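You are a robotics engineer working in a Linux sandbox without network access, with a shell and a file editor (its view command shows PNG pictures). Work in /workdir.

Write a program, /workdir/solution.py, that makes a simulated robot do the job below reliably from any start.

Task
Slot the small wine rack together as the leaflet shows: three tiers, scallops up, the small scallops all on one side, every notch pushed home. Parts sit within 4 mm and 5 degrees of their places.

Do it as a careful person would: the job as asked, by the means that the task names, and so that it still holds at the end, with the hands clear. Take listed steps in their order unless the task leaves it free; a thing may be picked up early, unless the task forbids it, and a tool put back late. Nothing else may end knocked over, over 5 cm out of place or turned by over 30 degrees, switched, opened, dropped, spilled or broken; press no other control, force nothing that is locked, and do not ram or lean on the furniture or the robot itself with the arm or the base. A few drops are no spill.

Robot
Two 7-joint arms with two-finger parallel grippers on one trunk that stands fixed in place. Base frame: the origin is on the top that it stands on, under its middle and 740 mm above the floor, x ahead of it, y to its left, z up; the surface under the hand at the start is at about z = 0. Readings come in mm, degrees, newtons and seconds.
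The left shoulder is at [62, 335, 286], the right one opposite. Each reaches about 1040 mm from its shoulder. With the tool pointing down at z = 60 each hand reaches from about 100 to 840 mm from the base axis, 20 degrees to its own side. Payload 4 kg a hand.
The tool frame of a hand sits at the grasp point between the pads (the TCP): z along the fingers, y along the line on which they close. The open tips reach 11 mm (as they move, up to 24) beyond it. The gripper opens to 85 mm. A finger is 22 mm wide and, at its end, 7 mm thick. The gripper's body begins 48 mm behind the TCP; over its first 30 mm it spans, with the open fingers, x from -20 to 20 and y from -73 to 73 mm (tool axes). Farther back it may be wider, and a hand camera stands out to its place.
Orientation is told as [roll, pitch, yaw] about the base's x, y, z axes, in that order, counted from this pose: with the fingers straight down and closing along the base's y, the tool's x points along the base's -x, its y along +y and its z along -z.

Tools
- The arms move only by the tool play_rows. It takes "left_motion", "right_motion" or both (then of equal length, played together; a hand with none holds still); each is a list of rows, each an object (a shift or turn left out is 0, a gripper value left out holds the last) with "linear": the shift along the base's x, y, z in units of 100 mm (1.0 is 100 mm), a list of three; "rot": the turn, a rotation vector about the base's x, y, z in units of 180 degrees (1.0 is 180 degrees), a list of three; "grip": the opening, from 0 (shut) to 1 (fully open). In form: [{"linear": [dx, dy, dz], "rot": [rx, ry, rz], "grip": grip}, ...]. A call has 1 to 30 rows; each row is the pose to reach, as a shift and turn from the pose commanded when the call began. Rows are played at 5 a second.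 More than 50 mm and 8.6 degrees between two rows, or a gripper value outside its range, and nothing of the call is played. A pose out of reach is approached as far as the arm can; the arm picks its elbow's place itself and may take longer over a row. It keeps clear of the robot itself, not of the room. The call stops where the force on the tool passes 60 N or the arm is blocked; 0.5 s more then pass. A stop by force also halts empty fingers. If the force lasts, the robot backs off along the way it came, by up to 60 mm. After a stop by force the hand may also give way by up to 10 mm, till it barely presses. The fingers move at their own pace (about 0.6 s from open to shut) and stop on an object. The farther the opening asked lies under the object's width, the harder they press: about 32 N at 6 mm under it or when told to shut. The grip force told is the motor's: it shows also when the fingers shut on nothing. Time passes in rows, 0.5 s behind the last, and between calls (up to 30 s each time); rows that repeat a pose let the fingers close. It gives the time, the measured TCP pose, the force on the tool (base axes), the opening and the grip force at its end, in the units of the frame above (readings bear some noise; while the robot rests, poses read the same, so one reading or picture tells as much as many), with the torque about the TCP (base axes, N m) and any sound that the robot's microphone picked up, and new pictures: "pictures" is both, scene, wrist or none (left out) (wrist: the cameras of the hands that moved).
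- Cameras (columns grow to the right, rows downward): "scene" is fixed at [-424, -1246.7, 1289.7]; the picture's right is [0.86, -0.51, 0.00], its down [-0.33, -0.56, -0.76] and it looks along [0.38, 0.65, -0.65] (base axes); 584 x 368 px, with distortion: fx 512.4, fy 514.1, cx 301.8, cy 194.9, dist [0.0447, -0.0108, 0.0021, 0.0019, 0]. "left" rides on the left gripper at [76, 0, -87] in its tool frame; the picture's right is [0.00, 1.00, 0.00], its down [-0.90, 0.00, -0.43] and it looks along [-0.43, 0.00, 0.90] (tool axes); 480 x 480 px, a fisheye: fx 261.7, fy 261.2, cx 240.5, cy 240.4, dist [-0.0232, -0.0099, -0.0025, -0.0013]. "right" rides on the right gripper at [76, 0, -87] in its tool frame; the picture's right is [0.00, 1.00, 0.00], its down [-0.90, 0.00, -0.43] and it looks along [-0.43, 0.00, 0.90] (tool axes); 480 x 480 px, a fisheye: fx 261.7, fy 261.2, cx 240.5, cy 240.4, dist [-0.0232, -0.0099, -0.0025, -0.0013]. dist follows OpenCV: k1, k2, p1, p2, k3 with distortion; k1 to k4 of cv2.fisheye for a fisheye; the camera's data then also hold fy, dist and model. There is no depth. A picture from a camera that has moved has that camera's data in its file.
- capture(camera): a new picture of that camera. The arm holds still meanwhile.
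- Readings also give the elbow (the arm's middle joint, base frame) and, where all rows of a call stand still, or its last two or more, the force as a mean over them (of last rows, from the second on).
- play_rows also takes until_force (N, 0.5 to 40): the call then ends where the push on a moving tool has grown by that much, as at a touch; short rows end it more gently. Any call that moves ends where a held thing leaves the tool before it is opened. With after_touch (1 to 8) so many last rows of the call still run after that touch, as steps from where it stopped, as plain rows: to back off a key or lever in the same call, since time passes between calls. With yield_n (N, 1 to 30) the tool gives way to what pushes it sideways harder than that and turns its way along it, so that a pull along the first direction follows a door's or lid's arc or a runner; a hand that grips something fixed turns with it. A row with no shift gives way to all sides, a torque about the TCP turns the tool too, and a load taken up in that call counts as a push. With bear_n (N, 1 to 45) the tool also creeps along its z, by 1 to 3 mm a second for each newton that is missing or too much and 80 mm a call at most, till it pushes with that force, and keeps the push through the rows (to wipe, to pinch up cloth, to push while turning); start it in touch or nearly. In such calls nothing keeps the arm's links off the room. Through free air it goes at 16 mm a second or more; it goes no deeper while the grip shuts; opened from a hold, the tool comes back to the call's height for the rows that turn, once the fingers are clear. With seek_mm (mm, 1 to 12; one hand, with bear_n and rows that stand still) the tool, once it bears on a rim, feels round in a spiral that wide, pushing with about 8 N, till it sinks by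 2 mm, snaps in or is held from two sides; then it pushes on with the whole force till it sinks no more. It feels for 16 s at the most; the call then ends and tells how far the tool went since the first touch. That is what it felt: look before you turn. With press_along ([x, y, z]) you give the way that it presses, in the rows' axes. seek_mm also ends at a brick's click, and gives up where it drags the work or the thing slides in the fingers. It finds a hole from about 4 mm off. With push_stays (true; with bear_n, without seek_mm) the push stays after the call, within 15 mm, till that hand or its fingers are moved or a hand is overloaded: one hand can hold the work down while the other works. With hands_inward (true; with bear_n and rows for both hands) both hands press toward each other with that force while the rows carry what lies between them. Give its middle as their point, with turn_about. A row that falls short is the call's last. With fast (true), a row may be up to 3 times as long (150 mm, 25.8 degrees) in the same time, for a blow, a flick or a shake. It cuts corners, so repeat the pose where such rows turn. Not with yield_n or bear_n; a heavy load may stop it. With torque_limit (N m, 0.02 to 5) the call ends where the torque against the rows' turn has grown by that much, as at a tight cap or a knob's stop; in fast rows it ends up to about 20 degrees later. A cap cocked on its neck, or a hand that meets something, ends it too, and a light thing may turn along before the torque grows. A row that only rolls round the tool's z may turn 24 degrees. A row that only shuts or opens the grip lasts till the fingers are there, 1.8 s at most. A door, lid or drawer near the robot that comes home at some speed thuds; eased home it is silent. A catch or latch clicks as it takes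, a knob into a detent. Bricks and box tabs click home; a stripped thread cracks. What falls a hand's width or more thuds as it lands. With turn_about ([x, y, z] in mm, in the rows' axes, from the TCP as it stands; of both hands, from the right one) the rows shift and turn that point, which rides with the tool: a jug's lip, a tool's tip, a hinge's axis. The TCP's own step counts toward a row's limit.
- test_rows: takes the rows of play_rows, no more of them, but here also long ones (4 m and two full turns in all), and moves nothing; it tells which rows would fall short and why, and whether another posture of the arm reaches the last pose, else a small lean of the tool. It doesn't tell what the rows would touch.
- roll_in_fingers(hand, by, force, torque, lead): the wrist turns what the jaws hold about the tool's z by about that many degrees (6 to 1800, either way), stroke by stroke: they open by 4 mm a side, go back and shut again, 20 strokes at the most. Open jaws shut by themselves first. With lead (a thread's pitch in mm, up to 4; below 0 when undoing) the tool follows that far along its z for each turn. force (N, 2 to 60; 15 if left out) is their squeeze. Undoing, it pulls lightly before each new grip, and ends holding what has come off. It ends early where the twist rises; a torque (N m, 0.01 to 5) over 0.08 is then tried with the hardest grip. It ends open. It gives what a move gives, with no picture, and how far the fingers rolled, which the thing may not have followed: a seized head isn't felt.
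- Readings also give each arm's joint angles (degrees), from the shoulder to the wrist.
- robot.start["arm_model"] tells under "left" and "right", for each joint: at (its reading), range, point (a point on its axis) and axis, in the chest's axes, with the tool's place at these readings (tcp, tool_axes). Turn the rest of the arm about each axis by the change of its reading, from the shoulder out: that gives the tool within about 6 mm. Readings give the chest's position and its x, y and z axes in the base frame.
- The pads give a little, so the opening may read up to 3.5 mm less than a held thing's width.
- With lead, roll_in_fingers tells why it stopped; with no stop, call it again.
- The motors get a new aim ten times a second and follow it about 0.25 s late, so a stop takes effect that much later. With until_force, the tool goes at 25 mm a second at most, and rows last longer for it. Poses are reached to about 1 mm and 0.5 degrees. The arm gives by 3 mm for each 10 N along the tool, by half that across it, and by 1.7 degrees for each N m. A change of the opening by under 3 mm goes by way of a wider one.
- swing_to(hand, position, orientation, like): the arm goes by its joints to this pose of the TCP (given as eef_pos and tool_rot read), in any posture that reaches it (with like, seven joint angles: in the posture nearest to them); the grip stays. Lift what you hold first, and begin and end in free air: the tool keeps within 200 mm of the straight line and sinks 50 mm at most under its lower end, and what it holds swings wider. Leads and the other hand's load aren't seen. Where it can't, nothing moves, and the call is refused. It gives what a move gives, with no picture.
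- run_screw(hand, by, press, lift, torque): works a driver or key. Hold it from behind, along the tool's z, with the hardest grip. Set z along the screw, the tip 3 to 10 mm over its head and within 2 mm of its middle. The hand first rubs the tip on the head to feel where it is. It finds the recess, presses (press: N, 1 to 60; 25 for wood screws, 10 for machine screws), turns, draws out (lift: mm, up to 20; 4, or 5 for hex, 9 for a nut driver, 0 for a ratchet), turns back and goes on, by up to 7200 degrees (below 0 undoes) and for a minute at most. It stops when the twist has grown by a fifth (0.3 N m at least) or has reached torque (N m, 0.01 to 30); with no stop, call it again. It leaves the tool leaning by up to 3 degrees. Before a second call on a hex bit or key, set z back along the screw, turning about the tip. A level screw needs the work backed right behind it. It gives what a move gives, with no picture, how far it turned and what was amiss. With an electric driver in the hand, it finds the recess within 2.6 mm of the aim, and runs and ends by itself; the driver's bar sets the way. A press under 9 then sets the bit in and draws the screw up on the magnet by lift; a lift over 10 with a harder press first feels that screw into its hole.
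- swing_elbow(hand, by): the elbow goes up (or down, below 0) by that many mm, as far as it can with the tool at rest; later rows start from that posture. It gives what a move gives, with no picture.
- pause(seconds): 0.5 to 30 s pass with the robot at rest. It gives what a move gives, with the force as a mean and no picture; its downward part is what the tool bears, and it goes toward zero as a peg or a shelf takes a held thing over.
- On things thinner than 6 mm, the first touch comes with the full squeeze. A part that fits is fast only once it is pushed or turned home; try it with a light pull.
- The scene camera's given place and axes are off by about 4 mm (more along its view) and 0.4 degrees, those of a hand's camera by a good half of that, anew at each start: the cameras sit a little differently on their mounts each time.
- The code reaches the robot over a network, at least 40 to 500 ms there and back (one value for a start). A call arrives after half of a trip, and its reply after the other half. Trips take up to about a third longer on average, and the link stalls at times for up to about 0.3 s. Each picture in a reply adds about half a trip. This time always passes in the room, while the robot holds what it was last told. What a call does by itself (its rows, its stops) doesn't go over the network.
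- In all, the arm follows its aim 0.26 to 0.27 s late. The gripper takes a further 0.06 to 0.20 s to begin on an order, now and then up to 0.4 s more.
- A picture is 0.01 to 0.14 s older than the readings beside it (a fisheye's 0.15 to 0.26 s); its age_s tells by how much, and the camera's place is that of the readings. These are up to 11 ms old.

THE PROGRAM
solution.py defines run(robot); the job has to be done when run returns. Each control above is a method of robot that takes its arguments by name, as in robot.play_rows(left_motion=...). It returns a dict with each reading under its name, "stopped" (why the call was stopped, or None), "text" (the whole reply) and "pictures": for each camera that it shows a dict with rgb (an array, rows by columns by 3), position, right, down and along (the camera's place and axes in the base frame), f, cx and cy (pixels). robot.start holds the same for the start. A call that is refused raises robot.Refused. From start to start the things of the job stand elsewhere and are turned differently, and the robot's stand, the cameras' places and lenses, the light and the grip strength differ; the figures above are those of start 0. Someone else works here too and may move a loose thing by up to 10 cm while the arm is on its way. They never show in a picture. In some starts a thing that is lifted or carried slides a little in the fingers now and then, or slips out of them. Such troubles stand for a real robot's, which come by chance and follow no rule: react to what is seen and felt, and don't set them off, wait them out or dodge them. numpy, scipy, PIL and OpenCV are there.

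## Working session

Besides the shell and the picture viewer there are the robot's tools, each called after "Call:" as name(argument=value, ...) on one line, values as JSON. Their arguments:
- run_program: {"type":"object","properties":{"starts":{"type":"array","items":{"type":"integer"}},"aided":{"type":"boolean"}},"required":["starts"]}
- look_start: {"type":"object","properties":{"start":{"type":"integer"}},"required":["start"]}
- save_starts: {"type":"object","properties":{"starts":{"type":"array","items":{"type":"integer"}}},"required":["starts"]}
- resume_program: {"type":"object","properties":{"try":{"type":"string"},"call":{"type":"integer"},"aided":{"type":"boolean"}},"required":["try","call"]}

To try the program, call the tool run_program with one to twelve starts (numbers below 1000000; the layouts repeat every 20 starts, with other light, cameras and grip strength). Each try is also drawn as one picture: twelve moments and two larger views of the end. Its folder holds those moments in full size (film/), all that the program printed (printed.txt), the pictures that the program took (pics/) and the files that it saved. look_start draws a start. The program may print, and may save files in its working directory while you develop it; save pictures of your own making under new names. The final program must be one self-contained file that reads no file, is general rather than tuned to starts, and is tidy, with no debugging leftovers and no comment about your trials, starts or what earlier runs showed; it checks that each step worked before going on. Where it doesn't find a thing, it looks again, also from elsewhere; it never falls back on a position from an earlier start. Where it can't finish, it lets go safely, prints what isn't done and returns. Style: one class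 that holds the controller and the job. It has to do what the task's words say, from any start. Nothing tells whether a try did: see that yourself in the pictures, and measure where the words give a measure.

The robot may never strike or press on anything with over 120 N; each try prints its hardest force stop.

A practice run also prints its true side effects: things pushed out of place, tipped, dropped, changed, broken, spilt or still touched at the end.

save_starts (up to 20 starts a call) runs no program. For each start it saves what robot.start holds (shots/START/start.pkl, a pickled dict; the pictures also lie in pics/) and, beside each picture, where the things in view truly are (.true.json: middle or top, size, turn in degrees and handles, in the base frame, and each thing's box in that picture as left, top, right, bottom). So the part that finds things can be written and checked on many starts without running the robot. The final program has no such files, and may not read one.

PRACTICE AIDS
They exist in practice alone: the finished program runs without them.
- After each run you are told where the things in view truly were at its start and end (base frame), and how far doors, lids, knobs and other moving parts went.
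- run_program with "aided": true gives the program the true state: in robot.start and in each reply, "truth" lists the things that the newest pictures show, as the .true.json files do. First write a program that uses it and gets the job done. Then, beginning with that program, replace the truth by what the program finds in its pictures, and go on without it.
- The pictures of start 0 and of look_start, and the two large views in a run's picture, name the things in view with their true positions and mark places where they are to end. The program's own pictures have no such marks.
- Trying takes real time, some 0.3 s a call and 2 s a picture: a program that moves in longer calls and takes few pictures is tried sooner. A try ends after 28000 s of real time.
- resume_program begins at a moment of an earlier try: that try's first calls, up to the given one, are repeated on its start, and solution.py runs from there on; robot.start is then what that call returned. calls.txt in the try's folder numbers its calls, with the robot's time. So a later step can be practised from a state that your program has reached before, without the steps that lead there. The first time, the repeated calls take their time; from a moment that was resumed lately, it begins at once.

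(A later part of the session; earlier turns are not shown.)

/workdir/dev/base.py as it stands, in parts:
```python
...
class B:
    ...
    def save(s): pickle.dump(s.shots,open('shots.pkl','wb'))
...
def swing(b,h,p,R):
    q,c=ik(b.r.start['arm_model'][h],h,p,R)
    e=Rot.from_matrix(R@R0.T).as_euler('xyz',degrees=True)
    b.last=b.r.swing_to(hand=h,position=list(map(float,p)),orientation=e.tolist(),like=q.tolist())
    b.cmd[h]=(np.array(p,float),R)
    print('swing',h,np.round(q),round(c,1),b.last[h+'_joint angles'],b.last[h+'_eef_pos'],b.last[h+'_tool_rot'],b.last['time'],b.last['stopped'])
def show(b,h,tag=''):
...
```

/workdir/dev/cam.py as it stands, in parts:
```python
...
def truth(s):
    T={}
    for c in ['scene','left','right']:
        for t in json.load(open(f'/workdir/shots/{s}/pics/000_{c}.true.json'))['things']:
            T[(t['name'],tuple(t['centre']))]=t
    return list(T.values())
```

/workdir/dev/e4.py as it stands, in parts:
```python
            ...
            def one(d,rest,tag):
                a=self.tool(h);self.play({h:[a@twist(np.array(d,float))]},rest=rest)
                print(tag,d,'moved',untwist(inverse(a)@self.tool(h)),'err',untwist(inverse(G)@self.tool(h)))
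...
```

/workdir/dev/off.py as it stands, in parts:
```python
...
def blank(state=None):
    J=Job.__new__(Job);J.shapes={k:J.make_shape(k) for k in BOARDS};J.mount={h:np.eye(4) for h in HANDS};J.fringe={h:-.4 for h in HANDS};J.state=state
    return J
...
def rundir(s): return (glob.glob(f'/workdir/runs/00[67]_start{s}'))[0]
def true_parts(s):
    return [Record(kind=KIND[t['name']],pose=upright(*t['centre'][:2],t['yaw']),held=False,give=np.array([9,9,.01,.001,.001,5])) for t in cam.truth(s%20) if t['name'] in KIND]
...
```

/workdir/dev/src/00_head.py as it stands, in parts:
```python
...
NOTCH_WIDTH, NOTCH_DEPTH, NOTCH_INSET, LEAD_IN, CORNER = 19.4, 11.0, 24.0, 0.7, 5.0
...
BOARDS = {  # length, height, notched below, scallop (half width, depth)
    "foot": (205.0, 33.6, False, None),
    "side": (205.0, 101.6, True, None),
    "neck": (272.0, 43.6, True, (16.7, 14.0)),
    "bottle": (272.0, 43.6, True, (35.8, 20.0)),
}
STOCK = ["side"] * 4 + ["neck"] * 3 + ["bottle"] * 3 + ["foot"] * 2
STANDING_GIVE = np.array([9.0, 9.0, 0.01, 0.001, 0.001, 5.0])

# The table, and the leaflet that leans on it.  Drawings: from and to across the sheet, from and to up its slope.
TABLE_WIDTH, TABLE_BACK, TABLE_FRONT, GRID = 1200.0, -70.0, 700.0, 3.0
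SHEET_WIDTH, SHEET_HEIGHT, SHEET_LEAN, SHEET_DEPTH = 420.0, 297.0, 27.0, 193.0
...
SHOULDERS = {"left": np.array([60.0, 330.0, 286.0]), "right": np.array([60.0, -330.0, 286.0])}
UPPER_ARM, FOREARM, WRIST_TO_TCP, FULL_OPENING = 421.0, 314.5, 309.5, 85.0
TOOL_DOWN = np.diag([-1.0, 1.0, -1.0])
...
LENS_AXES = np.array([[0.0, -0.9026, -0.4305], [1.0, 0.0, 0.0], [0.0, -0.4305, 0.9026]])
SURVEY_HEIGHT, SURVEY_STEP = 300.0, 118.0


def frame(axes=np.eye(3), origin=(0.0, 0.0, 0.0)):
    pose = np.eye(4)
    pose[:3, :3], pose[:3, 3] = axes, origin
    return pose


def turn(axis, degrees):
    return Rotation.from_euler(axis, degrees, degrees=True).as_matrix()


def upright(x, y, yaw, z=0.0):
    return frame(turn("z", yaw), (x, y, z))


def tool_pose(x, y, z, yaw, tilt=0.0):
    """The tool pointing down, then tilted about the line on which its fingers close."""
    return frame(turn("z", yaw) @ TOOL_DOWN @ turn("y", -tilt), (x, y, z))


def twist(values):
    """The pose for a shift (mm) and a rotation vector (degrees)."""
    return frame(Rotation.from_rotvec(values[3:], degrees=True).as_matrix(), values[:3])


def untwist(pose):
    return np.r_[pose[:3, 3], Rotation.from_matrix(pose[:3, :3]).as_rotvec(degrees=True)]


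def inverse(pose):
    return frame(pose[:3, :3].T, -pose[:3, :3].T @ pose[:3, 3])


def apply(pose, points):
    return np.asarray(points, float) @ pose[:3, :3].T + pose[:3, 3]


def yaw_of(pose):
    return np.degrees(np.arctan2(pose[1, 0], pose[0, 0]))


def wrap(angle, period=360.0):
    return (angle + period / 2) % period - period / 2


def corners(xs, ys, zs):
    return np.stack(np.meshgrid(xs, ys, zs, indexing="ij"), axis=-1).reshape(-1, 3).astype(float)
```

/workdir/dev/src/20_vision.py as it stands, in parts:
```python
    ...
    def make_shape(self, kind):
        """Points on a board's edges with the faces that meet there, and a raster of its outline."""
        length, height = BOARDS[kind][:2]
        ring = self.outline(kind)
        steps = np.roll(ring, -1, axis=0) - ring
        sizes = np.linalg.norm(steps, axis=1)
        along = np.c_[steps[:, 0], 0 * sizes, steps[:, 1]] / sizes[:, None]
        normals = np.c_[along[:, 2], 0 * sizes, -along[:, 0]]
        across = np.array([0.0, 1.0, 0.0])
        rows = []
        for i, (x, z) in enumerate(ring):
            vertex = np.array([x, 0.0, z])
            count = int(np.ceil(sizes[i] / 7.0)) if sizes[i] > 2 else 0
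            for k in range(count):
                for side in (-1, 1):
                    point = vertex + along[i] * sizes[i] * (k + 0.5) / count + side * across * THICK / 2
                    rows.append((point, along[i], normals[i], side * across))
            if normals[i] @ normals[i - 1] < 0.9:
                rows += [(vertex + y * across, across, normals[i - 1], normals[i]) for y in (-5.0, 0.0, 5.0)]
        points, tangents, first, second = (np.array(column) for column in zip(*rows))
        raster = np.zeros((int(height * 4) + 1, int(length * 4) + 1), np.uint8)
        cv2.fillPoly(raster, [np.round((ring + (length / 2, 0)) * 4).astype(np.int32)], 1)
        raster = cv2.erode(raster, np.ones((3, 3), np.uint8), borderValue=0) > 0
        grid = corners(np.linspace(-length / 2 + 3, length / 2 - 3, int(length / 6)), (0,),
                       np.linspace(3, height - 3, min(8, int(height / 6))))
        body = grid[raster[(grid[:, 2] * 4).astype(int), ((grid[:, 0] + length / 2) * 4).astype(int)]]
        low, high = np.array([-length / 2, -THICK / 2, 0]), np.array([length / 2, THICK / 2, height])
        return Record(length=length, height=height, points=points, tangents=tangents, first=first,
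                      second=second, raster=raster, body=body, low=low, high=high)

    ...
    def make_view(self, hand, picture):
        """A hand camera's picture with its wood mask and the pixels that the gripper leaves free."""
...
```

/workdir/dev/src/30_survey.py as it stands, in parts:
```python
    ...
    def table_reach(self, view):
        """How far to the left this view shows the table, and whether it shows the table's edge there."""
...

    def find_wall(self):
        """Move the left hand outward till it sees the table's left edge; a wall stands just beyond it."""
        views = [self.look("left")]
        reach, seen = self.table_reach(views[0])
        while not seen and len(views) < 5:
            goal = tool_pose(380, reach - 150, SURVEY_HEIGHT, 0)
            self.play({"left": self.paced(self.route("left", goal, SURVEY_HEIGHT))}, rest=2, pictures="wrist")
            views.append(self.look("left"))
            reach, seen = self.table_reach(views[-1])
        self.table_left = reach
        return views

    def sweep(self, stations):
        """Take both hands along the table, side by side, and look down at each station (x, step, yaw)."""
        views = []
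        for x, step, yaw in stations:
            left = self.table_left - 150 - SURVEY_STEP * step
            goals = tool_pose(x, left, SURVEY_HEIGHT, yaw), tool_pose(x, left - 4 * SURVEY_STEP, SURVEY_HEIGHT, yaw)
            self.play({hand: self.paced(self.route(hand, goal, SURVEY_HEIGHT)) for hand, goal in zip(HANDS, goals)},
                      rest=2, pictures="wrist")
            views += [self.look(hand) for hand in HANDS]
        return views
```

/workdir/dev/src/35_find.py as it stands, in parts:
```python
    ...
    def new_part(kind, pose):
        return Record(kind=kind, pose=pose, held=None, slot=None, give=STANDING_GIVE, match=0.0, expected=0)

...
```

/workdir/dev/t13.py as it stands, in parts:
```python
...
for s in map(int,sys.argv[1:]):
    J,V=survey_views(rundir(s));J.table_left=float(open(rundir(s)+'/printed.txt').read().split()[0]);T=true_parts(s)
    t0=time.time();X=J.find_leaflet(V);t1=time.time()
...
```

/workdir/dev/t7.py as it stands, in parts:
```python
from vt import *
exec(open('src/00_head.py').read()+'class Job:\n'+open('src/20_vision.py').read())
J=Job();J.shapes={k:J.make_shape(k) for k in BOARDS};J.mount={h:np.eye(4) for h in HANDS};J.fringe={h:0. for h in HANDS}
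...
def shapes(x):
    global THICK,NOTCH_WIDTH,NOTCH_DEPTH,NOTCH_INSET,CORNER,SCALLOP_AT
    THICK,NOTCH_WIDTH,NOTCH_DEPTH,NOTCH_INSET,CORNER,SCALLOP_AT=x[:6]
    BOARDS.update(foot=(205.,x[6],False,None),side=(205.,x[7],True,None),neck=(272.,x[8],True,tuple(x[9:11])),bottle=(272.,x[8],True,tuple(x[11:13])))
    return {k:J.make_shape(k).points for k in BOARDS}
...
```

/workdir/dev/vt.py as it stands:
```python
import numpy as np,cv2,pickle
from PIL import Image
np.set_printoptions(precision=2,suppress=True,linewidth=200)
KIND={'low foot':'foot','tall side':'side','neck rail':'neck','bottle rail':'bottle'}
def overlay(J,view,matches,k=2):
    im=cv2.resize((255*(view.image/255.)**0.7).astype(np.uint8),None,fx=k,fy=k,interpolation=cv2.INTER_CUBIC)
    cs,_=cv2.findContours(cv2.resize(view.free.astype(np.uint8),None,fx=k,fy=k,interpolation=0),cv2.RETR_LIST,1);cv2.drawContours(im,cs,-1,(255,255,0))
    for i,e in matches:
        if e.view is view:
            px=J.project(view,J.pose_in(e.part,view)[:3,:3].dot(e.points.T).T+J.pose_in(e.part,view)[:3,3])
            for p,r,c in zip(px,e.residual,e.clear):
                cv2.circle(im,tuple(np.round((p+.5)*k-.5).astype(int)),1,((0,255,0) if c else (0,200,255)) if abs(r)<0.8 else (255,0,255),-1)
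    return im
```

```bash
cd /workdir/dev; python - <<'EOF'
p='src/00_head.py';s=open(p).read()
s=s.replace('''STANDING_GIVE = np.array([9.0, 9.0, 0.01, 0.001, 0.001, 5.0])
''','''TIERS = [("foot", "foot"), ("neck", "bottle"), ("side", "side"), ("neck", "bottle"), ("side", "side"), ("neck", "bottle")]
LEVELS = [0.0, 11.6, 33.6, 113.3, 135.2, 214.9]
OVERLAP = 2 * NOTCH_DEPTH

# How far a fit may take a board from its expected pose: shifts (mm) and turns (degrees) in its own frame.
STANDING_GIVE = np.array([9.0, 9.0, 0.01, 0.001, 0.001, 5.0])
SEATED_GIVE = np.array([3.0, 3.0, 3.0, 0.3, 1.5, 1.5])
HELD_GIVE = np.array([4.0, 0.6, 4.0, 0.2, 4.0, 0.3])
''')
s=s.replace('''SURVEY_HEIGHT, SURVEY_STEP = 300.0, 118.0
''','''SURVEY_HEIGHT, SURVEY_STEP, TRAVEL_HEIGHT = 300.0, 118.0, 140.0
APPROACH_OPENING, TOUCH, PUSH = 27.0, 6.0, 12.0
HAND_SECTIONS = [  # in the tool frame: z from and to, x from and to, half width from and to
    (24, 18, -11, 11, 21, 26), (18, -11, -11, 11, 26, 27), (-11, -20, -17, 17, 28, 47), (-20, -70, -23, 23, 47, 69),
    (-70, -80, -23, 23, 69, 69), (-72, -135, -58, 46, 46, 46), (-76, -135, 46, 100, 17, 17),
    (-135, -170, -50, 80, 49, 49), (-170, -260, -50, 50, 50, 50), (-260, -360, -62, 62, 62, 62)]
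''')
s=s.replace('''def corners(''','''def raised(pose, by):
    return frame(pose[:3, :3], pose[:3, 3] + (0, 0, by))


def both_ways(pose):
    """A board's pose, and the same with its ends exchanged."""
    return pose, pose @ frame(turn("z", 180))


def corners(''')
open(p,'w').write(s)
EOF
cat > src/10_motion.py <<'EOF'

    # ------------------------------------------------------------------ readings and plain moves

    def tool(self, hand):
        return frame(turn("xyz", self.state[hand + "_tool_rot"]) @ TOOL_DOWN, self.state[hand + "_eef_pos"])

    def opening(self, hand):
        return float(self.state[hand + "_grip_width"])

    def play(self, paths, opening=None, rest=0, pictures=False, **options):
        """Play a list of tool poses for each hand named, then rest; tell why it stopped, if it did."""
        count = max(len(path) for path in paths.values()) + rest
        paths = {hand: list(path) + [path[-1]] * (count - len(path)) for hand, path in paths.items()}
        done, stopped = 0, None
        while done < count and not stopped:
            size = min(30, count - done)
            for path in paths.values():
                turns = [np.linalg.norm(untwist(inverse(a) @ b)[3:])
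                         for a, b in zip(path[done:done + size], path[done + 1:done + size])]
                size = min(size, 1 + int((np.cumsum(turns) < 150).sum()))
            for hand, path in paths.items():
                options[hand + "_motion"] = [self.row(hand, pose, opening) for pose in path[done:done + size]]
                self.aim[hand] = path[done + size - 1]
            done += size
            if pictures and done == count:
                options["pictures"] = "wrist"
            self.state = self.robot.play_rows(**options)
            stopped = self.state["stopped"]
            if stopped and "until_force" not in options: print('  STOP', self.state['time'], stopped)  #DBG
        for hand in paths:
            self.track_aim(hand, touching="bear_n" in options or bool(stopped and "until_force" in options))
        return stopped

    def row(self, hand, pose, opening):
        spin = Rotation.from_matrix(pose[:3, :3] @ self.aim[hand][:3, :3].T).as_rotvec(degrees=True)
        row = {"linear": ((pose - self.aim[hand])[:3, 3] / 100).tolist(), "rot": (spin / 180).tolist()}
        if opening is not None:
            row["grip"] = float(opening / FULL_OPENING)
        return row

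    def track_aim(self, hand, touching):
        """Rows count from the commanded pose, which no reading tells: keep an estimate of it."""
        if touching:
            depth = GIVE_PER_NEWTON * max(self.state[hand + "_ft_force"][2], 0)
            self.aim[hand] = raised(self.aim[hand], (self.tool(hand) - self.aim[hand])[2, 3] - depth)
        error = untwist(inverse(self.aim[hand]) @ self.tool(hand))
        if touching:
            error[2] = 0
        astray = np.linalg.norm(error[:3]) > 4 or np.linalg.norm(error[3:]) > 2
        if astray: print('  ASTRAY', self.state['time'], hand, error, self.state[hand + '_joint angles'])  #DBG
        self.aim[hand] = self.aim[hand] @ twist(error * (1.0 if astray else 0.0 if touching else 0.25))

    @staticmethod
    def paced(poses, step=46.0, degrees=8.0):
        """Rows along a list of nearby poses, starting and ending gently."""
        moves = np.array([untwist(inverse(a) @ b) for a, b in zip(poses, poses[1:])])
        cost = np.maximum(np.linalg.norm(moves[:, :3], axis=1) / step, np.linalg.norm(moves[:, 3:], axis=1) / degrees)
        marks = np.r_[0, np.cumsum(cost + 1e-9)]
        speeds = [1.0]
        while sum(speeds) < marks[-1] or (len(speeds) == 1 and marks[-1] > 0.3):
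            count = len(speeds) + 1
            speeds = [min(1.0, 0.5 * (i + 1), 0.2 + 0.4 * (count - 1 - i)) for i in range(count)]
        rows = []
        for mark in np.cumsum(speeds) / sum(speeds) * marks[-1]:
            i = min(np.searchsorted(marks, mark) - 1, len(moves) - 1)
            rows.append(poses[i] @ twist(moves[i] * (mark - marks[i]) / (marks[i + 1] - marks[i])))
        return rows

    def move(self, hand, goal, step=30.0, **options):
        """A short straight move."""
        return self.play({hand: self.paced([self.aim[hand], goal], step)}, **options)

    def travel(self, goals, floor=0.0, **options):
        """Take the hands to their goals over whatever is in the way; tell whether they got there."""
        paths = {}
        for hand, goal in goals.items():
            across = self.route(hand, goal, floor)
            paths[hand] = (self.paced([self.aim[hand], across[0]], 36.0) + self.paced(across)
                           + self.paced([across[-1], goal], 36.0))
        stopped = self.play(paths, rest=1, **options)
        return not stopped and all(np.linalg.norm((self.tool(hand) - goal)[:3, 3]) < 8 for hand, goal in goals.items())

    def settle(self, hand, goal):
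        """The joints move in small steps: try for the step nearest to the goal."""
        for _ in range(4):
            self.move(hand, goal, 8.0, rest=1)
            error = np.abs(untwist(inverse(goal) @ self.tool(hand)))
            if error[0] < 0.6 and error[1] + 2 * error[5] < 0.9:
                break

    def set_fingers(self, hand, opening):
        self.play({hand: [self.aim[hand]]}, opening=opening, rest=1)

    def look(self, hand):
        """The picture that came with the last move, or else a new one."""
        pictures = self.state.get("pictures") or {}
        picture = pictures.pop(hand, None) or self.robot.capture(camera=hand)["pictures"][hand]
        return self.make_view(hand, picture)
EOF
sed -i 's/^APPROACH_OPENING, TOUCH, PUSH = 27.0, 6.0, 12.0/APPROACH_OPENING, TOUCH, PUSH, GIVE_PER_NEWTON = 27.0, 6.0, 12.0, 0.3/' src/00_head.py
cat > src/15_room.py <<'EOF'

    # ------------------------------------------------------------------ reach

    @staticmethod
    def wrist_from_shoulder(hand, pose):
        return pose[:3, 3] - WRIST_TO_TCP * pose[:3, 2] - SHOULDERS[hand]

    def winding(self, hand, pose):
        """The wrist's bearing from the shoulder, and how far its last joint is wound (it can go from 0 to 360)."""
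        offset = self.wrist_from_shoulder(hand, pose)
        bearing = np.degrees(np.arctan2(offset[1], offset[0]))
        return bearing, (bearing - np.degrees(np.arctan2(-pose[0, 1], pose[1, 1]))) % 360

    def strain(self, hand, pose):
        """A cost that grows near the limits of the arm, taken with its elbow up; infinite beyond them."""
        wrist = self.wrist_from_shoulder(hand, pose)
        distance, radius = np.linalg.norm(wrist), np.hypot(*wrist[:2])
        if not 250 < distance < 715 or radius < 150 or wrist[0] < 20:
            return np.inf
        outward = np.r_[wrist[:2] / radius, 0]
        slope = np.arctan2(wrist[2], radius) - np.arccos(
            (FOREARM ** 2 + distance ** 2 - UPPER_ARM ** 2) / (2 * FOREARM * distance))
        hinge = np.cross(np.cos(slope) * outward + (0, 0, np.sin(slope)), pose[:3, 2])
        wound = np.degrees(np.arctan2(hinge @ pose[:3, 0], hinge @ pose[:3, 1])) % 360
        slack = 180 - max(abs(wound - 180), abs(self.winding(hand, pose)[1] - 180))
        if np.cross(outward, hinge)[2] < 0.12 or slack < 32:
            return np.inf
        return max(275 - distance, distance - 670, 0) / 20 + max(55 - slack, 0) / 15

    # ------------------------------------------------------------------ clearance

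    @staticmethod
    def make_hand():
        """Points on the outside of the fingers, the gripper, its camera and the wrist, in the tool frame."""
        rings = []
        for z_from, z_to, back, front, narrow, wide in HAND_SECTIONS:
            spacing = 12 if z_from > -130 else 24
            for z, half in np.linspace((z_from, narrow), (z_to, wide), 2 + (z_from - z_to) // spacing):
                xs, ys = np.linspace(back, front, 2 + (front - back) // 13), np.linspace(-half, half, 2 + int(half / 7))
                rings += [corners(xs, (-half, half), (z,)), corners((back, front), ys, (z,))]
        return np.vstack(rings)

    @staticmethod
    def column(pose, low, high, radius=0.0):
        """An obstacle that stands on the table and holds this box: middle, direction, half sizes, rounding, top."""
        level = upright(0, 0, yaw_of(pose))
        points = apply(inverse(level) @ pose, corners(*zip(low, high)))
        low, high = points.min(axis=0), points.max(axis=0)
        return np.r_[apply(level, (low + high) / 2)[:2], level[:2, 0], (high - low)[:2] / 2, radius, high[2]]

    def part_column(self, kind, pose):
        return self.column(pose, self.shapes[kind].low, self.shapes[kind].high)

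    def fixtures(self):
        """The walls beside and beyond the table, the robot's own posts and the leaflet, as columns."""
        origin = np.eye(4)
        columns = [self.column(origin, (-900, self.table_left + 25, 0), (1900, 2000, TALL)),
                   self.column(origin, (0, 0, 0), (0, 0, TALL), 40), self.column(origin, (0, -8, 0), (75, 8, 135), 25)]
        columns += [self.column(frame(origin=at), (0, 0, 0), (0, 0, TALL), 52) for at in SHOULDERS.values()]
        if self.leaflet is not None:
            columns.append(self.column(origin, (self.table_front() + 20, -2000, 0), (1900, 2000, TALL)))
            lean, half = np.radians(SHEET_LEAN), SHEET_WIDTH / 2
            for slope in np.arange(0, SHEET_HEIGHT, 33):
                columns.append(self.column(self.leaflet, (slope * np.sin(lean), -half, 0),
                                           (SHEET_DEPTH, half, (slope + 33) * np.cos(lean)), 6))
        return columns

    def table_front(self):
        """The table reaches at least as far as the leaflet that stands on it."""
        return self.leaflet[0, 3] + SHEET_DEPTH

    def rest_pose(self, hand):
        return tool_pose(330, min(self.table_left - 150, 540) if hand == "left" else -500, 330, -180)

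    def resting_hand(self, hand):
        """The column that the other hand fills while this one works."""
        return self.column(self.rest_pose(HANDS[hand == "left"]), (-10, 0, 0), (40, 0, -TALL), 75)

    @staticmethod
    def gaps(points, columns):
        """From each column (first axis) to each point: the level distance, and the height over its top."""
        x, y, cos, sin, half_length, half_width, radius, top = np.reshape(columns, (-1, 8)).T[..., None]
        along = np.abs((points[:, 0] - x) * cos + (points[:, 1] - y) * sin) - half_length
        across = np.abs((points[:, 1] - y) * cos - (points[:, 0] - x) * sin) - half_width
        level = np.hypot(np.maximum(along, 0), np.maximum(across, 0)) + np.minimum(np.maximum(along, across), 0)
        return level - radius, points[:, 2] - top

    def clearance(self, points, columns):
        """The least distance from the points to each column."""
        columns, middle = np.array(columns), points.mean(axis=0)
        result = self.gaps(middle[None], columns)[0][:, 0] - np.linalg.norm((points - middle)[:, :2], axis=1).max()
        near = result < 40
        result[near] = np.maximum(*self.gaps(points, columns[near])).min(axis=1)
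        return result

    # ------------------------------------------------------------------ routes

    def crossing(self, hand, goal, bulge, timing):
        """Tool poses from here to the goal, with the wrist wound the way it can go.

        The line bulges by so many mm along x and y; timing shifts the turn toward its start or its end."""
        start = self.aim[hand]
        (bearing, winding), (end_bearing, end_winding) = self.winding(hand, start), self.winding(hand, goal)
        wound = 180 + self.state[hand + "_joint angles"][6] * (1 if hand == "left" else -1)
        yaws = np.array([bearing - wound - wrap(winding - wound), end_bearing - end_winding])
        leans = [turn("z", -yaw) @ pose[:3, :3] for yaw, pose in zip(yaws, (start, goal))]
        lean = Rotation.from_matrix(leans[0].T @ leans[1]).as_rotvec()
        span = np.linalg.norm((goal - start)[:2, 3]) + 2 * np.linalg.norm(bulge)
        poses = []
        for share in np.linspace(0, 1, 3 + int(max(span / 20, abs(yaws[1] - yaws[0]) / 6))):
            turned = np.clip((share - max(timing, 0)) / (1 - abs(timing)), 0, 1)
            axes = turn("z", yaws @ (1 - turned, turned)) @ leans[0] @ Rotation.from_rotvec(lean * turned).as_matrix()
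            place = (start + share * (goal - start))[:3, 3] + np.r_[bulge, 0] * np.sin(np.pi * share)
            poses.append(frame(axes, place))
        return poses

    def route(self, hand, goal, floor):
        """The lowest crossing to the goal that keeps the hand and its load clear of everything."""
        body = np.vstack([self.hand_points] + [apply(part.pose, self.shapes[part.kind].hull)
                                               for part in self.parts if part.held == hand])
        columns = np.array(self.fixtures() + [self.part_column(p.kind, p.pose) for p in self.parts if not p.held])
        tall = columns[:, -1] >= TALL
        margins = np.minimum(*(self.clearance(apply(end, body), columns[tall]) for end in (self.aim[hand], goal)))
        best = None
        for bulge, timing in DETOURS:
            poses = self.crossing(hand, goal, bulge, timing)
            needed = []
            for pose in poses:
                level, over = self.gaps(apply(pose, body), columns[~tall])
                needed.append(max(floor, pose[2, 3] + 22 - min(over[level < 18].min(initial=TALL), apply(pose, body)[:, 2].min())))
            needed = np.array(needed)
            needed[[0, -1]] = np.maximum(needed[[0, -1]], (self.aim[hand][2, 3], goal[2, 3]))
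            needed = np.minimum(np.maximum.accumulate(needed), np.maximum.accumulate(needed[::-1])[::-1])
            apart = np.abs(np.subtract.outer(*[np.arange(len(poses))] * 2))
            heights = (needed - 18 * np.maximum(apart - 1, 0)).max(axis=1)
            fault = 0.0
            for index, (pose, height) in enumerate(zip(poses, heights)):
                pose[2, 3] = height
                wrist = self.wrist_from_shoulder(hand, pose)
                radius, least = np.hypot(*wrist[:2]), np.sqrt(max(255.0 ** 2 - wrist[2] ** 2, 150.0 ** 2))
                if radius < least and 0 < index < len(poses) - 1:
                    pose[:2, 3] += wrist[:2] * (least / radius - 1)
                shortfall = np.minimum(margins, 25) - 2 - self.clearance(apply(pose, body), columns[tall])
                fault = max(fault, shortfall.max(), np.linalg.norm(wrist) - 725,
                            abs(self.winding(hand, pose)[1] - 180) - 165 if 0.2 < index / len(poses) and timing else 0)
            if best is None or fault < best[0]:
                best = fault, poses
            if fault <= 0:
                break
        self.route_fault = best[0], bulge, timing  #DBG
        if best[0] > 0: print('  ROUTE fault', self.route_fault)  #DBG
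        return best[1]
EOF
python - <<'EOF'
p='src/00_head.py';s=open(p).read()
s=s.replace('''HAND_SECTIONS =''','''TALL = 2000.0
DETOURS = [(bulge, timing) for bulge in ((0, 0), (40, 0), (0, -60), (40, -60), (90, 0), (90, -120), (-40, 0))
           for timing in (0.0, 0.5, -0.5)]
HAND_SECTIONS =''')
open(p,'w').write(s)
p='src/20_vision.py';s=open(p).read()
s=s.replace('''        return Record(length=length, height=height, points=points, tangents=tangents, first=first,
                      second=second, raster=raster, body=body, low=low, high=high)''','''        hull = corners(np.linspace(low[0], high[0], int(length / 12)), (low[1], high[1]), (0, height))
        return Record(length=length, height=height, points=points, tangents=tangents, first=first, second=second,
                      raster=raster, body=body, hull=hull, low=low, high=high)''')
open(p,'w').write(s)
p='src/30_survey.py';s=open(p).read()
s=s[:s.index("    def find_wall")]+'''    def find_wall(self):
        """Move the left hand outward till it sees the table's left edge; a wall stands just beyond it."""
        views = [self.look("left")]
        reach, seen = self.table_reach(views[0])
        while not seen and len(views) < 5:
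            self.travel({"left": tool_pose(380, reach - 150, SURVEY_HEIGHT, 0)}, pictures=True)
            views.append(self.look("left"))
            reach, seen = self.table_reach(views[-1])
        self.table_left = reach
        return views

    def sweep(self, stations):
        """Take both hands along the table, side by side, and look down at each station (x, step, z, yaw)."""
        views = []
        for x, step, z, yaw in stations:
            left = self.table_left - 150 - SURVEY_STEP * step
            self.travel({"left": tool_pose(x, left, z, yaw), "right": tool_pose(x, left - 4 * SURVEY_STEP, z, yaw)},
                        opening=FULL_OPENING, pictures=True)
            views += [self.look(hand) for hand in HANDS]
        return views
'''
open(p,'w').write(s)
EOF
cat > src/40_plan.py <<'EOF'

    # ------------------------------------------------------------------ planning

    @staticmethod
    def make_slots():
        """The twelve places in the rack, in the leaflet's order, in a frame with x along the rails."""
        slots = []
        for tier, (kinds, level) in enumerate(zip(TIERS, LEVELS)):
            for kind, side in zip(kinds, (1, -1)):
                out = side * (BOARDS["side" if tier % 2 else "neck"][0] / 2 - NOTCH_INSET)
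                pose = upright(0, out, 0, level) if tier % 2 else upright(out, 0, 90, level)
                slots.append(Record(kind=kind, tier=tier, local=pose, part=None))
        return slots

    def loose(self):
        return [part for part in self.parts if not part.held and part.slot is None]

    def make_holds(self, kind):
        """Ways to grip a standing board from above, best first: (cost, the tool's pose in the board's frame)."""
        shape, holds = self.shapes[kind], []
        for offset in (0, 22, -22, 44, -44):
            top = np.flatnonzero(shape.raster[:, int((shape.length / 2 + offset) * 4)]).max() / 4
            for z in {max(top + rise, 29.0) for rise in (-10, 0, 6)}:
                for tilt in (0, 15, -15, 30, -30):
                    cost = (tilt / 15) ** 2 + (offset / 22) ** 2 + (z - top + 10) / 10
                    holds.append((cost, tool_pose(offset, 0, z + abs(tilt) / 15, -180, tilt)))
        return sorted(holds, key=lambda hold: hold[0])

    def surroundings(self, hand, part):
        """All that a hand has to keep clear of while it deals with this part; the loose parts come first."""
        loose = [other for other in self.loose() if other is not part]
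        seated = [other for other in self.parts if other.slot is not None and other is not part]
        columns = [self.part_column(other.kind, other.pose) for other in loose + seated]
        return Record(loose=loose, seated=slice(len(loose), len(columns)),
                      columns=np.array(columns + self.fixtures() + [self.resting_hand(hand)]))

    def rate(self, hand, pose, hold, around, load=None):
        """The cost of having the hand on a board at this pose, and the loose parts that would have to go first.

        With a load, that kind of board is brought there, and needs room too."""
        tool = pose @ hold
        cost = max(self.strain(hand, tool), self.strain(hand, raised(tool, 75)))
        if cost == np.inf:
            return cost, []
        room = self.clearance(apply(tool, self.hand_points), around.columns)
        if load:
            room_for_board = self.clearance(apply(pose, self.shapes[load].hull), around.columns) - 6
            room_for_board[around.seated] = TALL
            room = np.minimum(room - 2, room_for_board)
        if room[len(around.loose):].min() < 2.5:
            return np.inf, []
        blockers = [part for part, gap in zip(around.loose, room) if gap < 2.5]
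        return cost + 20 * len(blockers) + 0.35 * max(10 - room[room >= 2.5].min(), 0), blockers

    def best_move(self, part, targets, limit=np.inf):
        """The cheapest way to bring a part to one of these targets (cost, pose, slot), if any is under the limit."""
        best = None
        for hand in HANDS:
            around = self.surroundings(hand, part)
            for hold_cost, hold in self.holds[part.kind]:
                if hold_cost >= limit:
                    break
                for source in both_ways(part.pose):
                    pick_cost, in_the_way = self.rate(hand, source, hold, around)
                    for target_cost, pose, slot in targets:
                        for target in both_ways(pose):
                            winding = self.winding(hand, source @ hold), self.winding(hand, target @ hold)
                            turning = abs(np.subtract(*winding[0]) - np.subtract(*winding[1]))
                            cost = hold_cost + pick_cost + target_cost + turning / 150
                            if cost < limit:
                                place_cost, blockers = self.rate(hand, target, hold, around, part.kind)
                                if cost + place_cost < limit:
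                                    limit = cost + place_cost
                                    best = Record(cost=limit, hand=hand, part=part, hold=hold, source=source,
                                                  target=target, slot=slot, blockers=in_the_way + blockers)
        return best

    def slot_targets(self, part, slots):
        """The slots that suit a part: near parts are taken first, and go to the far side first."""
        near = np.linalg.norm((part.pose - self.site)[:2, 3]) / 60
        return [(near - np.linalg.norm((part.pose - self.site @ slot.local)[:2, 3]) / 300, self.site @ slot.local, slot)
                for slot in slots if slot.kind == part.kind]

    def site_column(self):
        half = np.array([BOARDS["neck"][0], BOARDS["side"][0], 0]) / 2
        return self.column(self.site, -half, half)

    @staticmethod
    def spread_over(places, points):
        """Level points, once for each place (x, y, yaw)."""
        turned = (points[:, 0] + 1j * points[:, 1]) * np.exp(1j * np.radians(places[:, 2:]))
        return np.stack(np.broadcast_arrays(turned.real + places[:, :1], turned.imag + places[:, 1:2], points[:, 2]), -1)

    def choose_site(self):
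        """Where to build: within reach of the hands that fetch the parts, with the fewest parts in the way."""
        places = corners(np.arange(240, 400, 10), np.arange(-240, 280, 10), np.arange(-75, 91, 15))
        costs = np.abs(places[:, 1] - np.clip(self.table_left - TABLE_WIDTH / 2, -60, 60)) / 150
        costs += np.abs(places[:, 0] - 310) / 80 + np.abs(np.sin(np.radians(2 * places[:, 2]))) / 2
        half = np.array([BOARDS["neck"][0], BOARDS["side"][0]]) / 2
        turns = np.radians(places[:, 2])
        columns = np.c_[places[:, :2], np.cos(turns), np.sin(turns), np.tile([*half, 0, 0], (len(places), 1))]
        grips = np.array([slot.local[:3, 3] + (0, 0, self.shapes[slot.kind].height) for slot in self.slots])
        wrists = self.spread_over(places, grips) + (0, 0, WRIST_TO_TCP)
        serves = {hand: (np.linalg.norm(wrists - at, axis=2) > 265) & (np.linalg.norm(wrists + (0, 0, 75) - at, axis=2) < 700)
                  for hand, at in SHOULDERS.items()}
        costs[~(serves["left"] | serves["right"]).all(axis=1)] = np.inf
        for part in self.loose():
            suited = [slot.kind == part.kind for slot in self.slots]
            direct = sum(serves[hand][:, suited].mean(axis=1) for hand, at in SHOULDERS.items()
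                         if 120 < np.linalg.norm(part.pose[:2, 3] - at[:2]) < 680)
            costs += 10 * (1 - np.minimum(direct, 1))
            if part.kind != "foot":
                gap = self.gaps(apply(part.pose, self.shapes[part.kind].hull[::4]), columns)[0]
                spare = gap.min(axis=1) - (35 if part.kind == "side" else 12)
                costs += np.where(spare < 0, 10, np.maximum(35 - spare, 0) / 12)
        best = np.inf, None
        for index in np.argsort(costs):
            if costs[index] >= best[0]:
                break
            site, cost = upright(*places[index]), costs[index]
            around = Record(loose=[], seated=slice(0), columns=np.array(self.fixtures()))
            for slot in self.slots:
                if cost < best[0]:
                    cost += min(self.rate(hand, pose, self.holds[slot.kind][0][1], around, slot.kind)[0]
                                for hand in HANDS for pose in both_ways(site @ slot.local)) / 2
            if cost < best[0]:
                best = cost, site
        if best[1] is None:
            raise RuntimeError("there is no place for the rack")
        self.site = best[1]
        self.site_cost = best[0]  #DBG

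    def free_spots(self, part, near):
        """Places on the table, out of everything's way, where a part could wait, as targets with their costs."""
        places = corners(np.arange(160, self.table_front(), 20), self.table_left - np.arange(40, TABLE_WIDTH - 30, 20),
                         (0, 45, 90, 135))
        line = corners(np.linspace(-1, 1, 13) * self.shapes[part.kind].length / 2, (0,), (0,))
        points = self.spread_over(places, line).reshape(-1, 3)
        others = [other for other in self.parts if other is not part and not other.held]
        columns = [self.part_column(other.kind, other.pose) for other in others] + self.fixtures() + [self.site_column()]
        columns.append(self.column(np.eye(4), (-900, -2000, 0), (1900, self.table_left - TABLE_WIDTH, 0)))
        wanted = [80 if (other.kind == "side") != (part.kind == "side") else 50 for other in others]
        wanted += [60] * (len(columns) - len(others) - 2) + [100, 60]
        spare = np.min([self.gaps(points, column)[0].reshape(len(places), -1).min(axis=1) - gap
                        for column, gap in zip(columns, wanted)], axis=0)
        costs = np.linalg.norm(places[:, :2] - near[:2, 3], axis=1) / 200 + np.maximum(-spare, 0) / 5
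        return [(costs[index], upright(*places[index]), None) for index in np.argsort(costs) if spare[index] > -18]

    def can_serve(self, kind, pose, slots):
        """Whether a board that stands here is within reach of a hand that reaches these slots."""
        hold = self.holds[kind][0][1]
        return any(all(min(self.strain(hand, raised(way @ hold, lift)) for way in both_ways(place)) < np.inf
                       for place in [pose] + [self.site @ slot.local for slot in slots] for lift in (0, 75))
                   for hand in HANDS)

    def parking_move(self, part):
        """The best way to set a part aside where it can be fetched from later."""
        slots = [slot for slot in self.slots if slot.kind == part.kind and slot.part is None]
        best, tried = None, []
        for cost, pose, _ in self.free_spots(part, part.pose):
            if len(tried) == 12 or (best and cost >= best.cost):
                break
            if (all(np.linalg.norm((pose - other)[:2, 3]) > 90 for other in tried)
                    and self.can_serve(part.kind, pose, slots)):
                tried.append(pose)
                best = self.best_move(part, [(cost, pose, None)], best.cost if best else np.inf) or best
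        return best

    def walled_in(self, move):
        """A loose part that the hands could no longer take once this move is done."""
        column = self.part_column(move.part.kind, move.target)
        for part in self.loose():
            if part is not move.part and self.gaps(part.pose[None, :3, 3], column)[0] < 150:
                costs = []
                for hand in HANDS:
                    around = self.surroundings(hand, part)
                    around.columns = np.vstack([around.columns, column])
                    costs += [self.rate(hand, way, hold, around)[0]
                              for _, hold in self.holds[part.kind][:9] for way in both_ways(part.pose)]
                if min(costs) == np.inf:
                    return part
        return None

    def next_move(self):
        """The next part of the leaflet's order into its slot, or else a part that has to be set aside before."""
        tier = min(slot.tier for slot in self.slots if slot.part is None)
        slots = [slot for slot in self.slots if slot.tier == tier and slot.part is None]
        parts = [part for part in self.loose() if self.slot_targets(part, slots)]
        if not parts:
            raise RuntimeError(f"a {slots[0].kind} board can't be found")
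        move = None
        for part in sorted(parts, key=lambda part: np.linalg.norm((part.pose - self.site)[:2, 3])):
            move = self.best_move(part, self.slot_targets(part, slots), move.cost if move else np.inf) or move
        if move is None:
            waiting = parts
        else:
            waiting = move.blockers or [part for part in [self.walled_in(move)] if part]
            if not waiting:
                return move
        for part in waiting:
            aside = self.parking_move(part)
            if aside and not aside.blockers:
                return aside
            waiting += [other for other in (aside.blockers if aside else []) if all(other is not p for p in waiting)]
        raise RuntimeError("a board is out of reach or hemmed in")
EOF
cat > t14.py <<'EOF'
from off import *
import sys,time
def setup(s):
    J=blank({h+'_joint angles':[0]*7 for h in HANDS});J.table_left=float(open(rundir(s%20)+'/printed.txt').read().split()[0])
    J.parts=[J.new_part(p.kind,p.pose) for p in true_parts(s)]
    t=[t for t in cam.truth(s) if t['name']=='leaflet'][0];J.leaflet=upright(*t['centre'][:2],t['yaw']+90)@frame(origin=(-96.5,0,0))
    J.hand_points=J.make_hand();J.slots=J.make_slots();J.holds={k:J.make_holds(k) for k in BOARDS};J.aim={h:J.rest_pose(h) for h in HANDS}
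    return J
def draw(J,im,c,th=1,col=None):
    u=c[2:4];v=np.array([-u[1],u[0]]);q=np.array([c[:2]+i*u*(c[4]+c[6])+j*v*(c[5]+c[6]) for i,j in[(1,1),(1,-1),(-1,-1),(-1,1)]])
    cv2.polylines(im,[np.c_[240-q[:,1]*.3,250-q[:,0]*.3].astype(np.int32)],True,col,th)
COL={'foot':(0,160,0),'neck':(255,0,0),'bottle':(0,0,255),'side':(160,0,160)}
def go(J,h,G,floor=0):
    J.state[h+'_joint angles'][6]=(J.winding(h,J.aim[h])[1]-180)*(1 if h=='left' else -1)
    r=J.route(h,G,floor);J.aim[h]=G;return r
def simulate(J,s):
    t0=time.time();J.choose_site();t1=time.time();log=[]
    im=np.full((280,480,3),255,np.uint8)
    for c in J.fixtures(): draw(J,im,c,1,(170,170,170))
    for p in J.parts: draw(J,im,J.part_column(p.kind,p.pose),1,COL[p.kind])
    draw(J,im,J.site_column(),2,(0,0,0));cv2.putText(im,str(s),(5,15),0,.5,(0,0,0))
    while any(sl.part is None for sl in J.slots) and len(log)<25:
        try: m=J.next_move()
        except RuntimeError as e: log.append('FAIL '+str(e));break
        o=HANDS[m.hand=='left'];J.aim[o]=J.rest_pose(o)
        go(J,m.hand,raised(m.source@m.hold,90),140);J.aim[m.hand]=m.source@m.hold
        m.part.held=m.hand;m.part.pose=inverse(m.hold)
        r=go(J,m.hand,raised(m.target@m.hold,60));J.aim[m.hand]=raised(m.target@m.hold,70)
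        cv2.polylines(im,[np.array([(240-p[1,3]*.3,250-p[0,3]*.3) for p in r],np.int32)],False,(255,160,0) if m.hand=='left' else (0,180,180))
        m.part.held=None;m.part.pose=m.target;m.part.slot=m.slot
        if m.slot: m.slot.part=m.part
        else: draw(J,im,J.part_column(m.part.kind,m.target),2,COL[m.part.kind])
        tilt=np.degrees(np.arcsin(m.hold[0,2]))
        log.append(f"{'' if m.slot else 'PARK-'}{m.part.kind[0]}{m.hand[0].upper()}"+(f"t{tilt:.0f}" if abs(tilt)>1 else '')+(f"o{m.hold[0,3]:.0f}" if abs(m.hold[0,3])>1 else '')+f":{m.cost:.0f}")
    print(s,J.site[:2,3],round(yaw_of(J.site)),'cost',round(J.site_cost,1),'t',round(t1-t0,1),round(time.time()-t1,1),' '.join(log),flush=True)
    return im
if __name__=='__main__':
  for s in map(int,sys.argv[1:]): Image.fromarray(simulate(setup(s),s)).save(f'/tmp/plan{s}.png')
EOF
cat > both.sh <<'EOF'
export OMP_NUM_THREADS=1 OPENBLAS_NUM_THREADS=1; (python $1 0 1 2 3 4 5 6 7 8 9 > /tmp/a.txt 2>&1 & python $1 10 11 12 13 14 15 16 17 18 19 > /tmp/b.txt 2>&1; wait); cat /tmp/a.txt /tmp/b.txt
EOF
sh both.sh t14.py
```

```text
0 [300. -60.] 90 cost 10.1 t 0.3 3.7 fL:3 fL:6 nR:1 bLt-15:7 sR:4 sR:7 nR:4 bL:7 sR:7 sR:4 nL:6 bL:8
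1 [310.  60.] 0 cost 0.0 t 0.2 2.3 fL:1 fL:3 nL:3 bL:4 sL:4 sL:5 bL:5 nLt-15:6 sR:5 sR:7 nL:6 bL:7
2 [310. -60.] 0 cost 0.0 t 0.1 2.2 fL:1 fL:2 nL:3 bL:3 sR:3 sR:5 nL:6 bL:6 sR:6 sRt-15:6 nL:6 bL:4
3 [310.  60.] 0 cost 0.0 t 0.2 2.2 fL:1 fR:3 bL:4 nLo22:6 sR:3 sL:4 bL:5 nL:6 sL:5 sR:6 bL:6 nL:8
4 [310.  50.] 0 cost 5.0 t 0.3 4.3 PARK-bL:3 fL:1 fL:2 nL:5 bLt-15:4 sL:3 sL:4 nLt-15:6 bL:7 sR:5 sRt-15:7 nL:6 bL:7
5 [310. 120.] 15 cost 4.5 t 0.2 2.7 fL:2 fL:2 nR:2 PARK-sL:1 bL:5 sL:3 sL:4 nLo22:5 bL:6 sL:5 sR:8 nL:5 bL:6
6 [ 300. -140.] 0 cost 0.7 t 0.2 2.3 fL:2 fL:3 bL:3 nL:3 sRt-15:5 sR:5 nL:4 bL:4 sR:6 sR:7 nL:5 bL:8
7 [310. -90.] 0 cost 10.2 t 0.2 3.5 fL:3 PARK-nL:3 fL:6 bL:2 nLo22:6 sR:5 sRt-15:6 bR:3 nL:6 sR:5 sR:7 bLt-15:7 nL:7
8 [300. -80.] 0 cost 0.5 t 0.2 2.2 fL:1 fLt-15o22:5 nL:3 bL:4 sL:3 sR:5 bL:5 nL:5 sL:5 sR:7 nL:6 bL:7
9 [300. -10.] 0 cost 0.1 t 0.2 2.0 fL:1 fR:3 nR:3 bR:3 sL:3 sR:5 nL:4 bL:5 sRt-15:6 sRt-15:8 nL:6 bL:7
10 [310. -70.] 0 cost 0.1 t 0.1 1.9 fR:3 fL:3 nL:2 bR:3 sR:5 sRo22:6 nL:5 bL:4 sRt-15:5 sR:7 bL:5 nL:7
11 [310. -10.] 0 cost 10.0 t 0.1 2.2 fL:2 PARK-nR:3 fLo-22:6 bL:3 nR:7 sL:4 sR:5 bL:5 nL:7 sR:6 sR:7 bL:7 nL:6
12 [310. 190.] -15 cost 14.3 t 0.1 4.0 PARK-bL:2 fL:5 PARK-nR:5 fRo44:11 bL:2 nL:3 sL:6 sR:7 nL:4 bL:4 sR:8 sR:10 nL:4 bL:5
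13 [340. -10.] 0 cost 6.2 t 0.2 3.2 fL:2 PARK-nR:1 fL:4 nR:4 bLo22:6 sL:3 sL:3 bL:6 nLo22:9 sR:4 sR:5 bL:7 nL:9
14 [310. 130.] 0 cost 10.5 t 0.2 3.3 PARK-bL:2 fL:1 fR:2 nLt-15:4 bL:5 sL:3 sL:4 nLt-15:6 bL:6 sL:5 sL:5 nL:6 bL:8
15 [310. -10.] 90 cost 0.0 t 0.2 1.9 fR:2 fL:3 nR:3 bLt-15:7 sL:3 sR:6 nR:4 bL:8 sRt-15:5 sRt-15:7 nLt-15:8 bLt-15:8
16 [320. 240.] 0 cost 3.2 t 0.2 0.8 fLt-15:3 FAIL a board is out of reach or hemmed in
17 [310. -10.] 0 cost 10.0 t 0.1 3.2 PARK-nR:2 fR:2 PARK-sR:1 fL:3 bR:3 nL:5 sL:5 sR:5 nL:6 bLt-15:7 sRt-15:7 sR:7 nR:6 bLt-15:8
18 [ 310. -170.] 90 cost 2.1 t 0.1 2.2 fL:2 fL:3 nL:3 bR:4 sR:3 sR:6 nL:5 bL:7 sR:6 sRt-15:6 nLo22:10 bRo-44:14
19 [310. 100.] 90 cost 0.3 t 0.2 2.0 fR:2 fL:2 nL:4 bL:6 sL:2 sL:5 nLt-15:5 bL:7 sR:5 sR:6 nL:6 bL:7
```

```bash
cd /workdir/dev; cat > mont.py <<'EOF'
from PIL import Image
import numpy as np
ims=[np.array(Image.open(f'/tmp/plan{s}.png')) for s in range(20)]
Image.fromarray(np.vstack([np.hstack(ims[i*4:i*4+4]) for i in range(5)])).save('../view/a.png')
EOF
python mont.py; python - <<'EOF'
from t14 import *
J=setup(16);J.choose_site();m=J.next_move();print(m.part.pose[:3,3],m.target[:3,3]);m.part.pose=m.target;m.part.slot=m.slot;m.slot.part=m.part
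sl=[s for s in J.slots if s.part is None][:1]
for p in J.loose():
    if p.kind=='foot':
        m=J.best_move(p,J.slot_targets(p,sl));print(m and (m.hand,m.cost,[(b.kind,b.pose[:2,3]) for b in m.blockers]))
        for b in m.blockers if m else []:
            print(len(J.free_spots(b,b.pose)),J.free_spots(b,b.pose)[:1],J.parking_move(b))
EOF
```

```text
[281. 304.   0.] [432. 240.   0.]
('right', np.float64(22.703978590803175), [('side', array([201.,  75.]))])
363 [(np.float64(0.408742024998413), array([[  1. ,   0. ,   0. , 260. ],
       [  0. ,   1. ,   0. ,  37.8],
       [  0. ,   0. ,   1. ,   0. ],
       [  0. ,   0. ,   0. ,   1. ]]), None)] None
```

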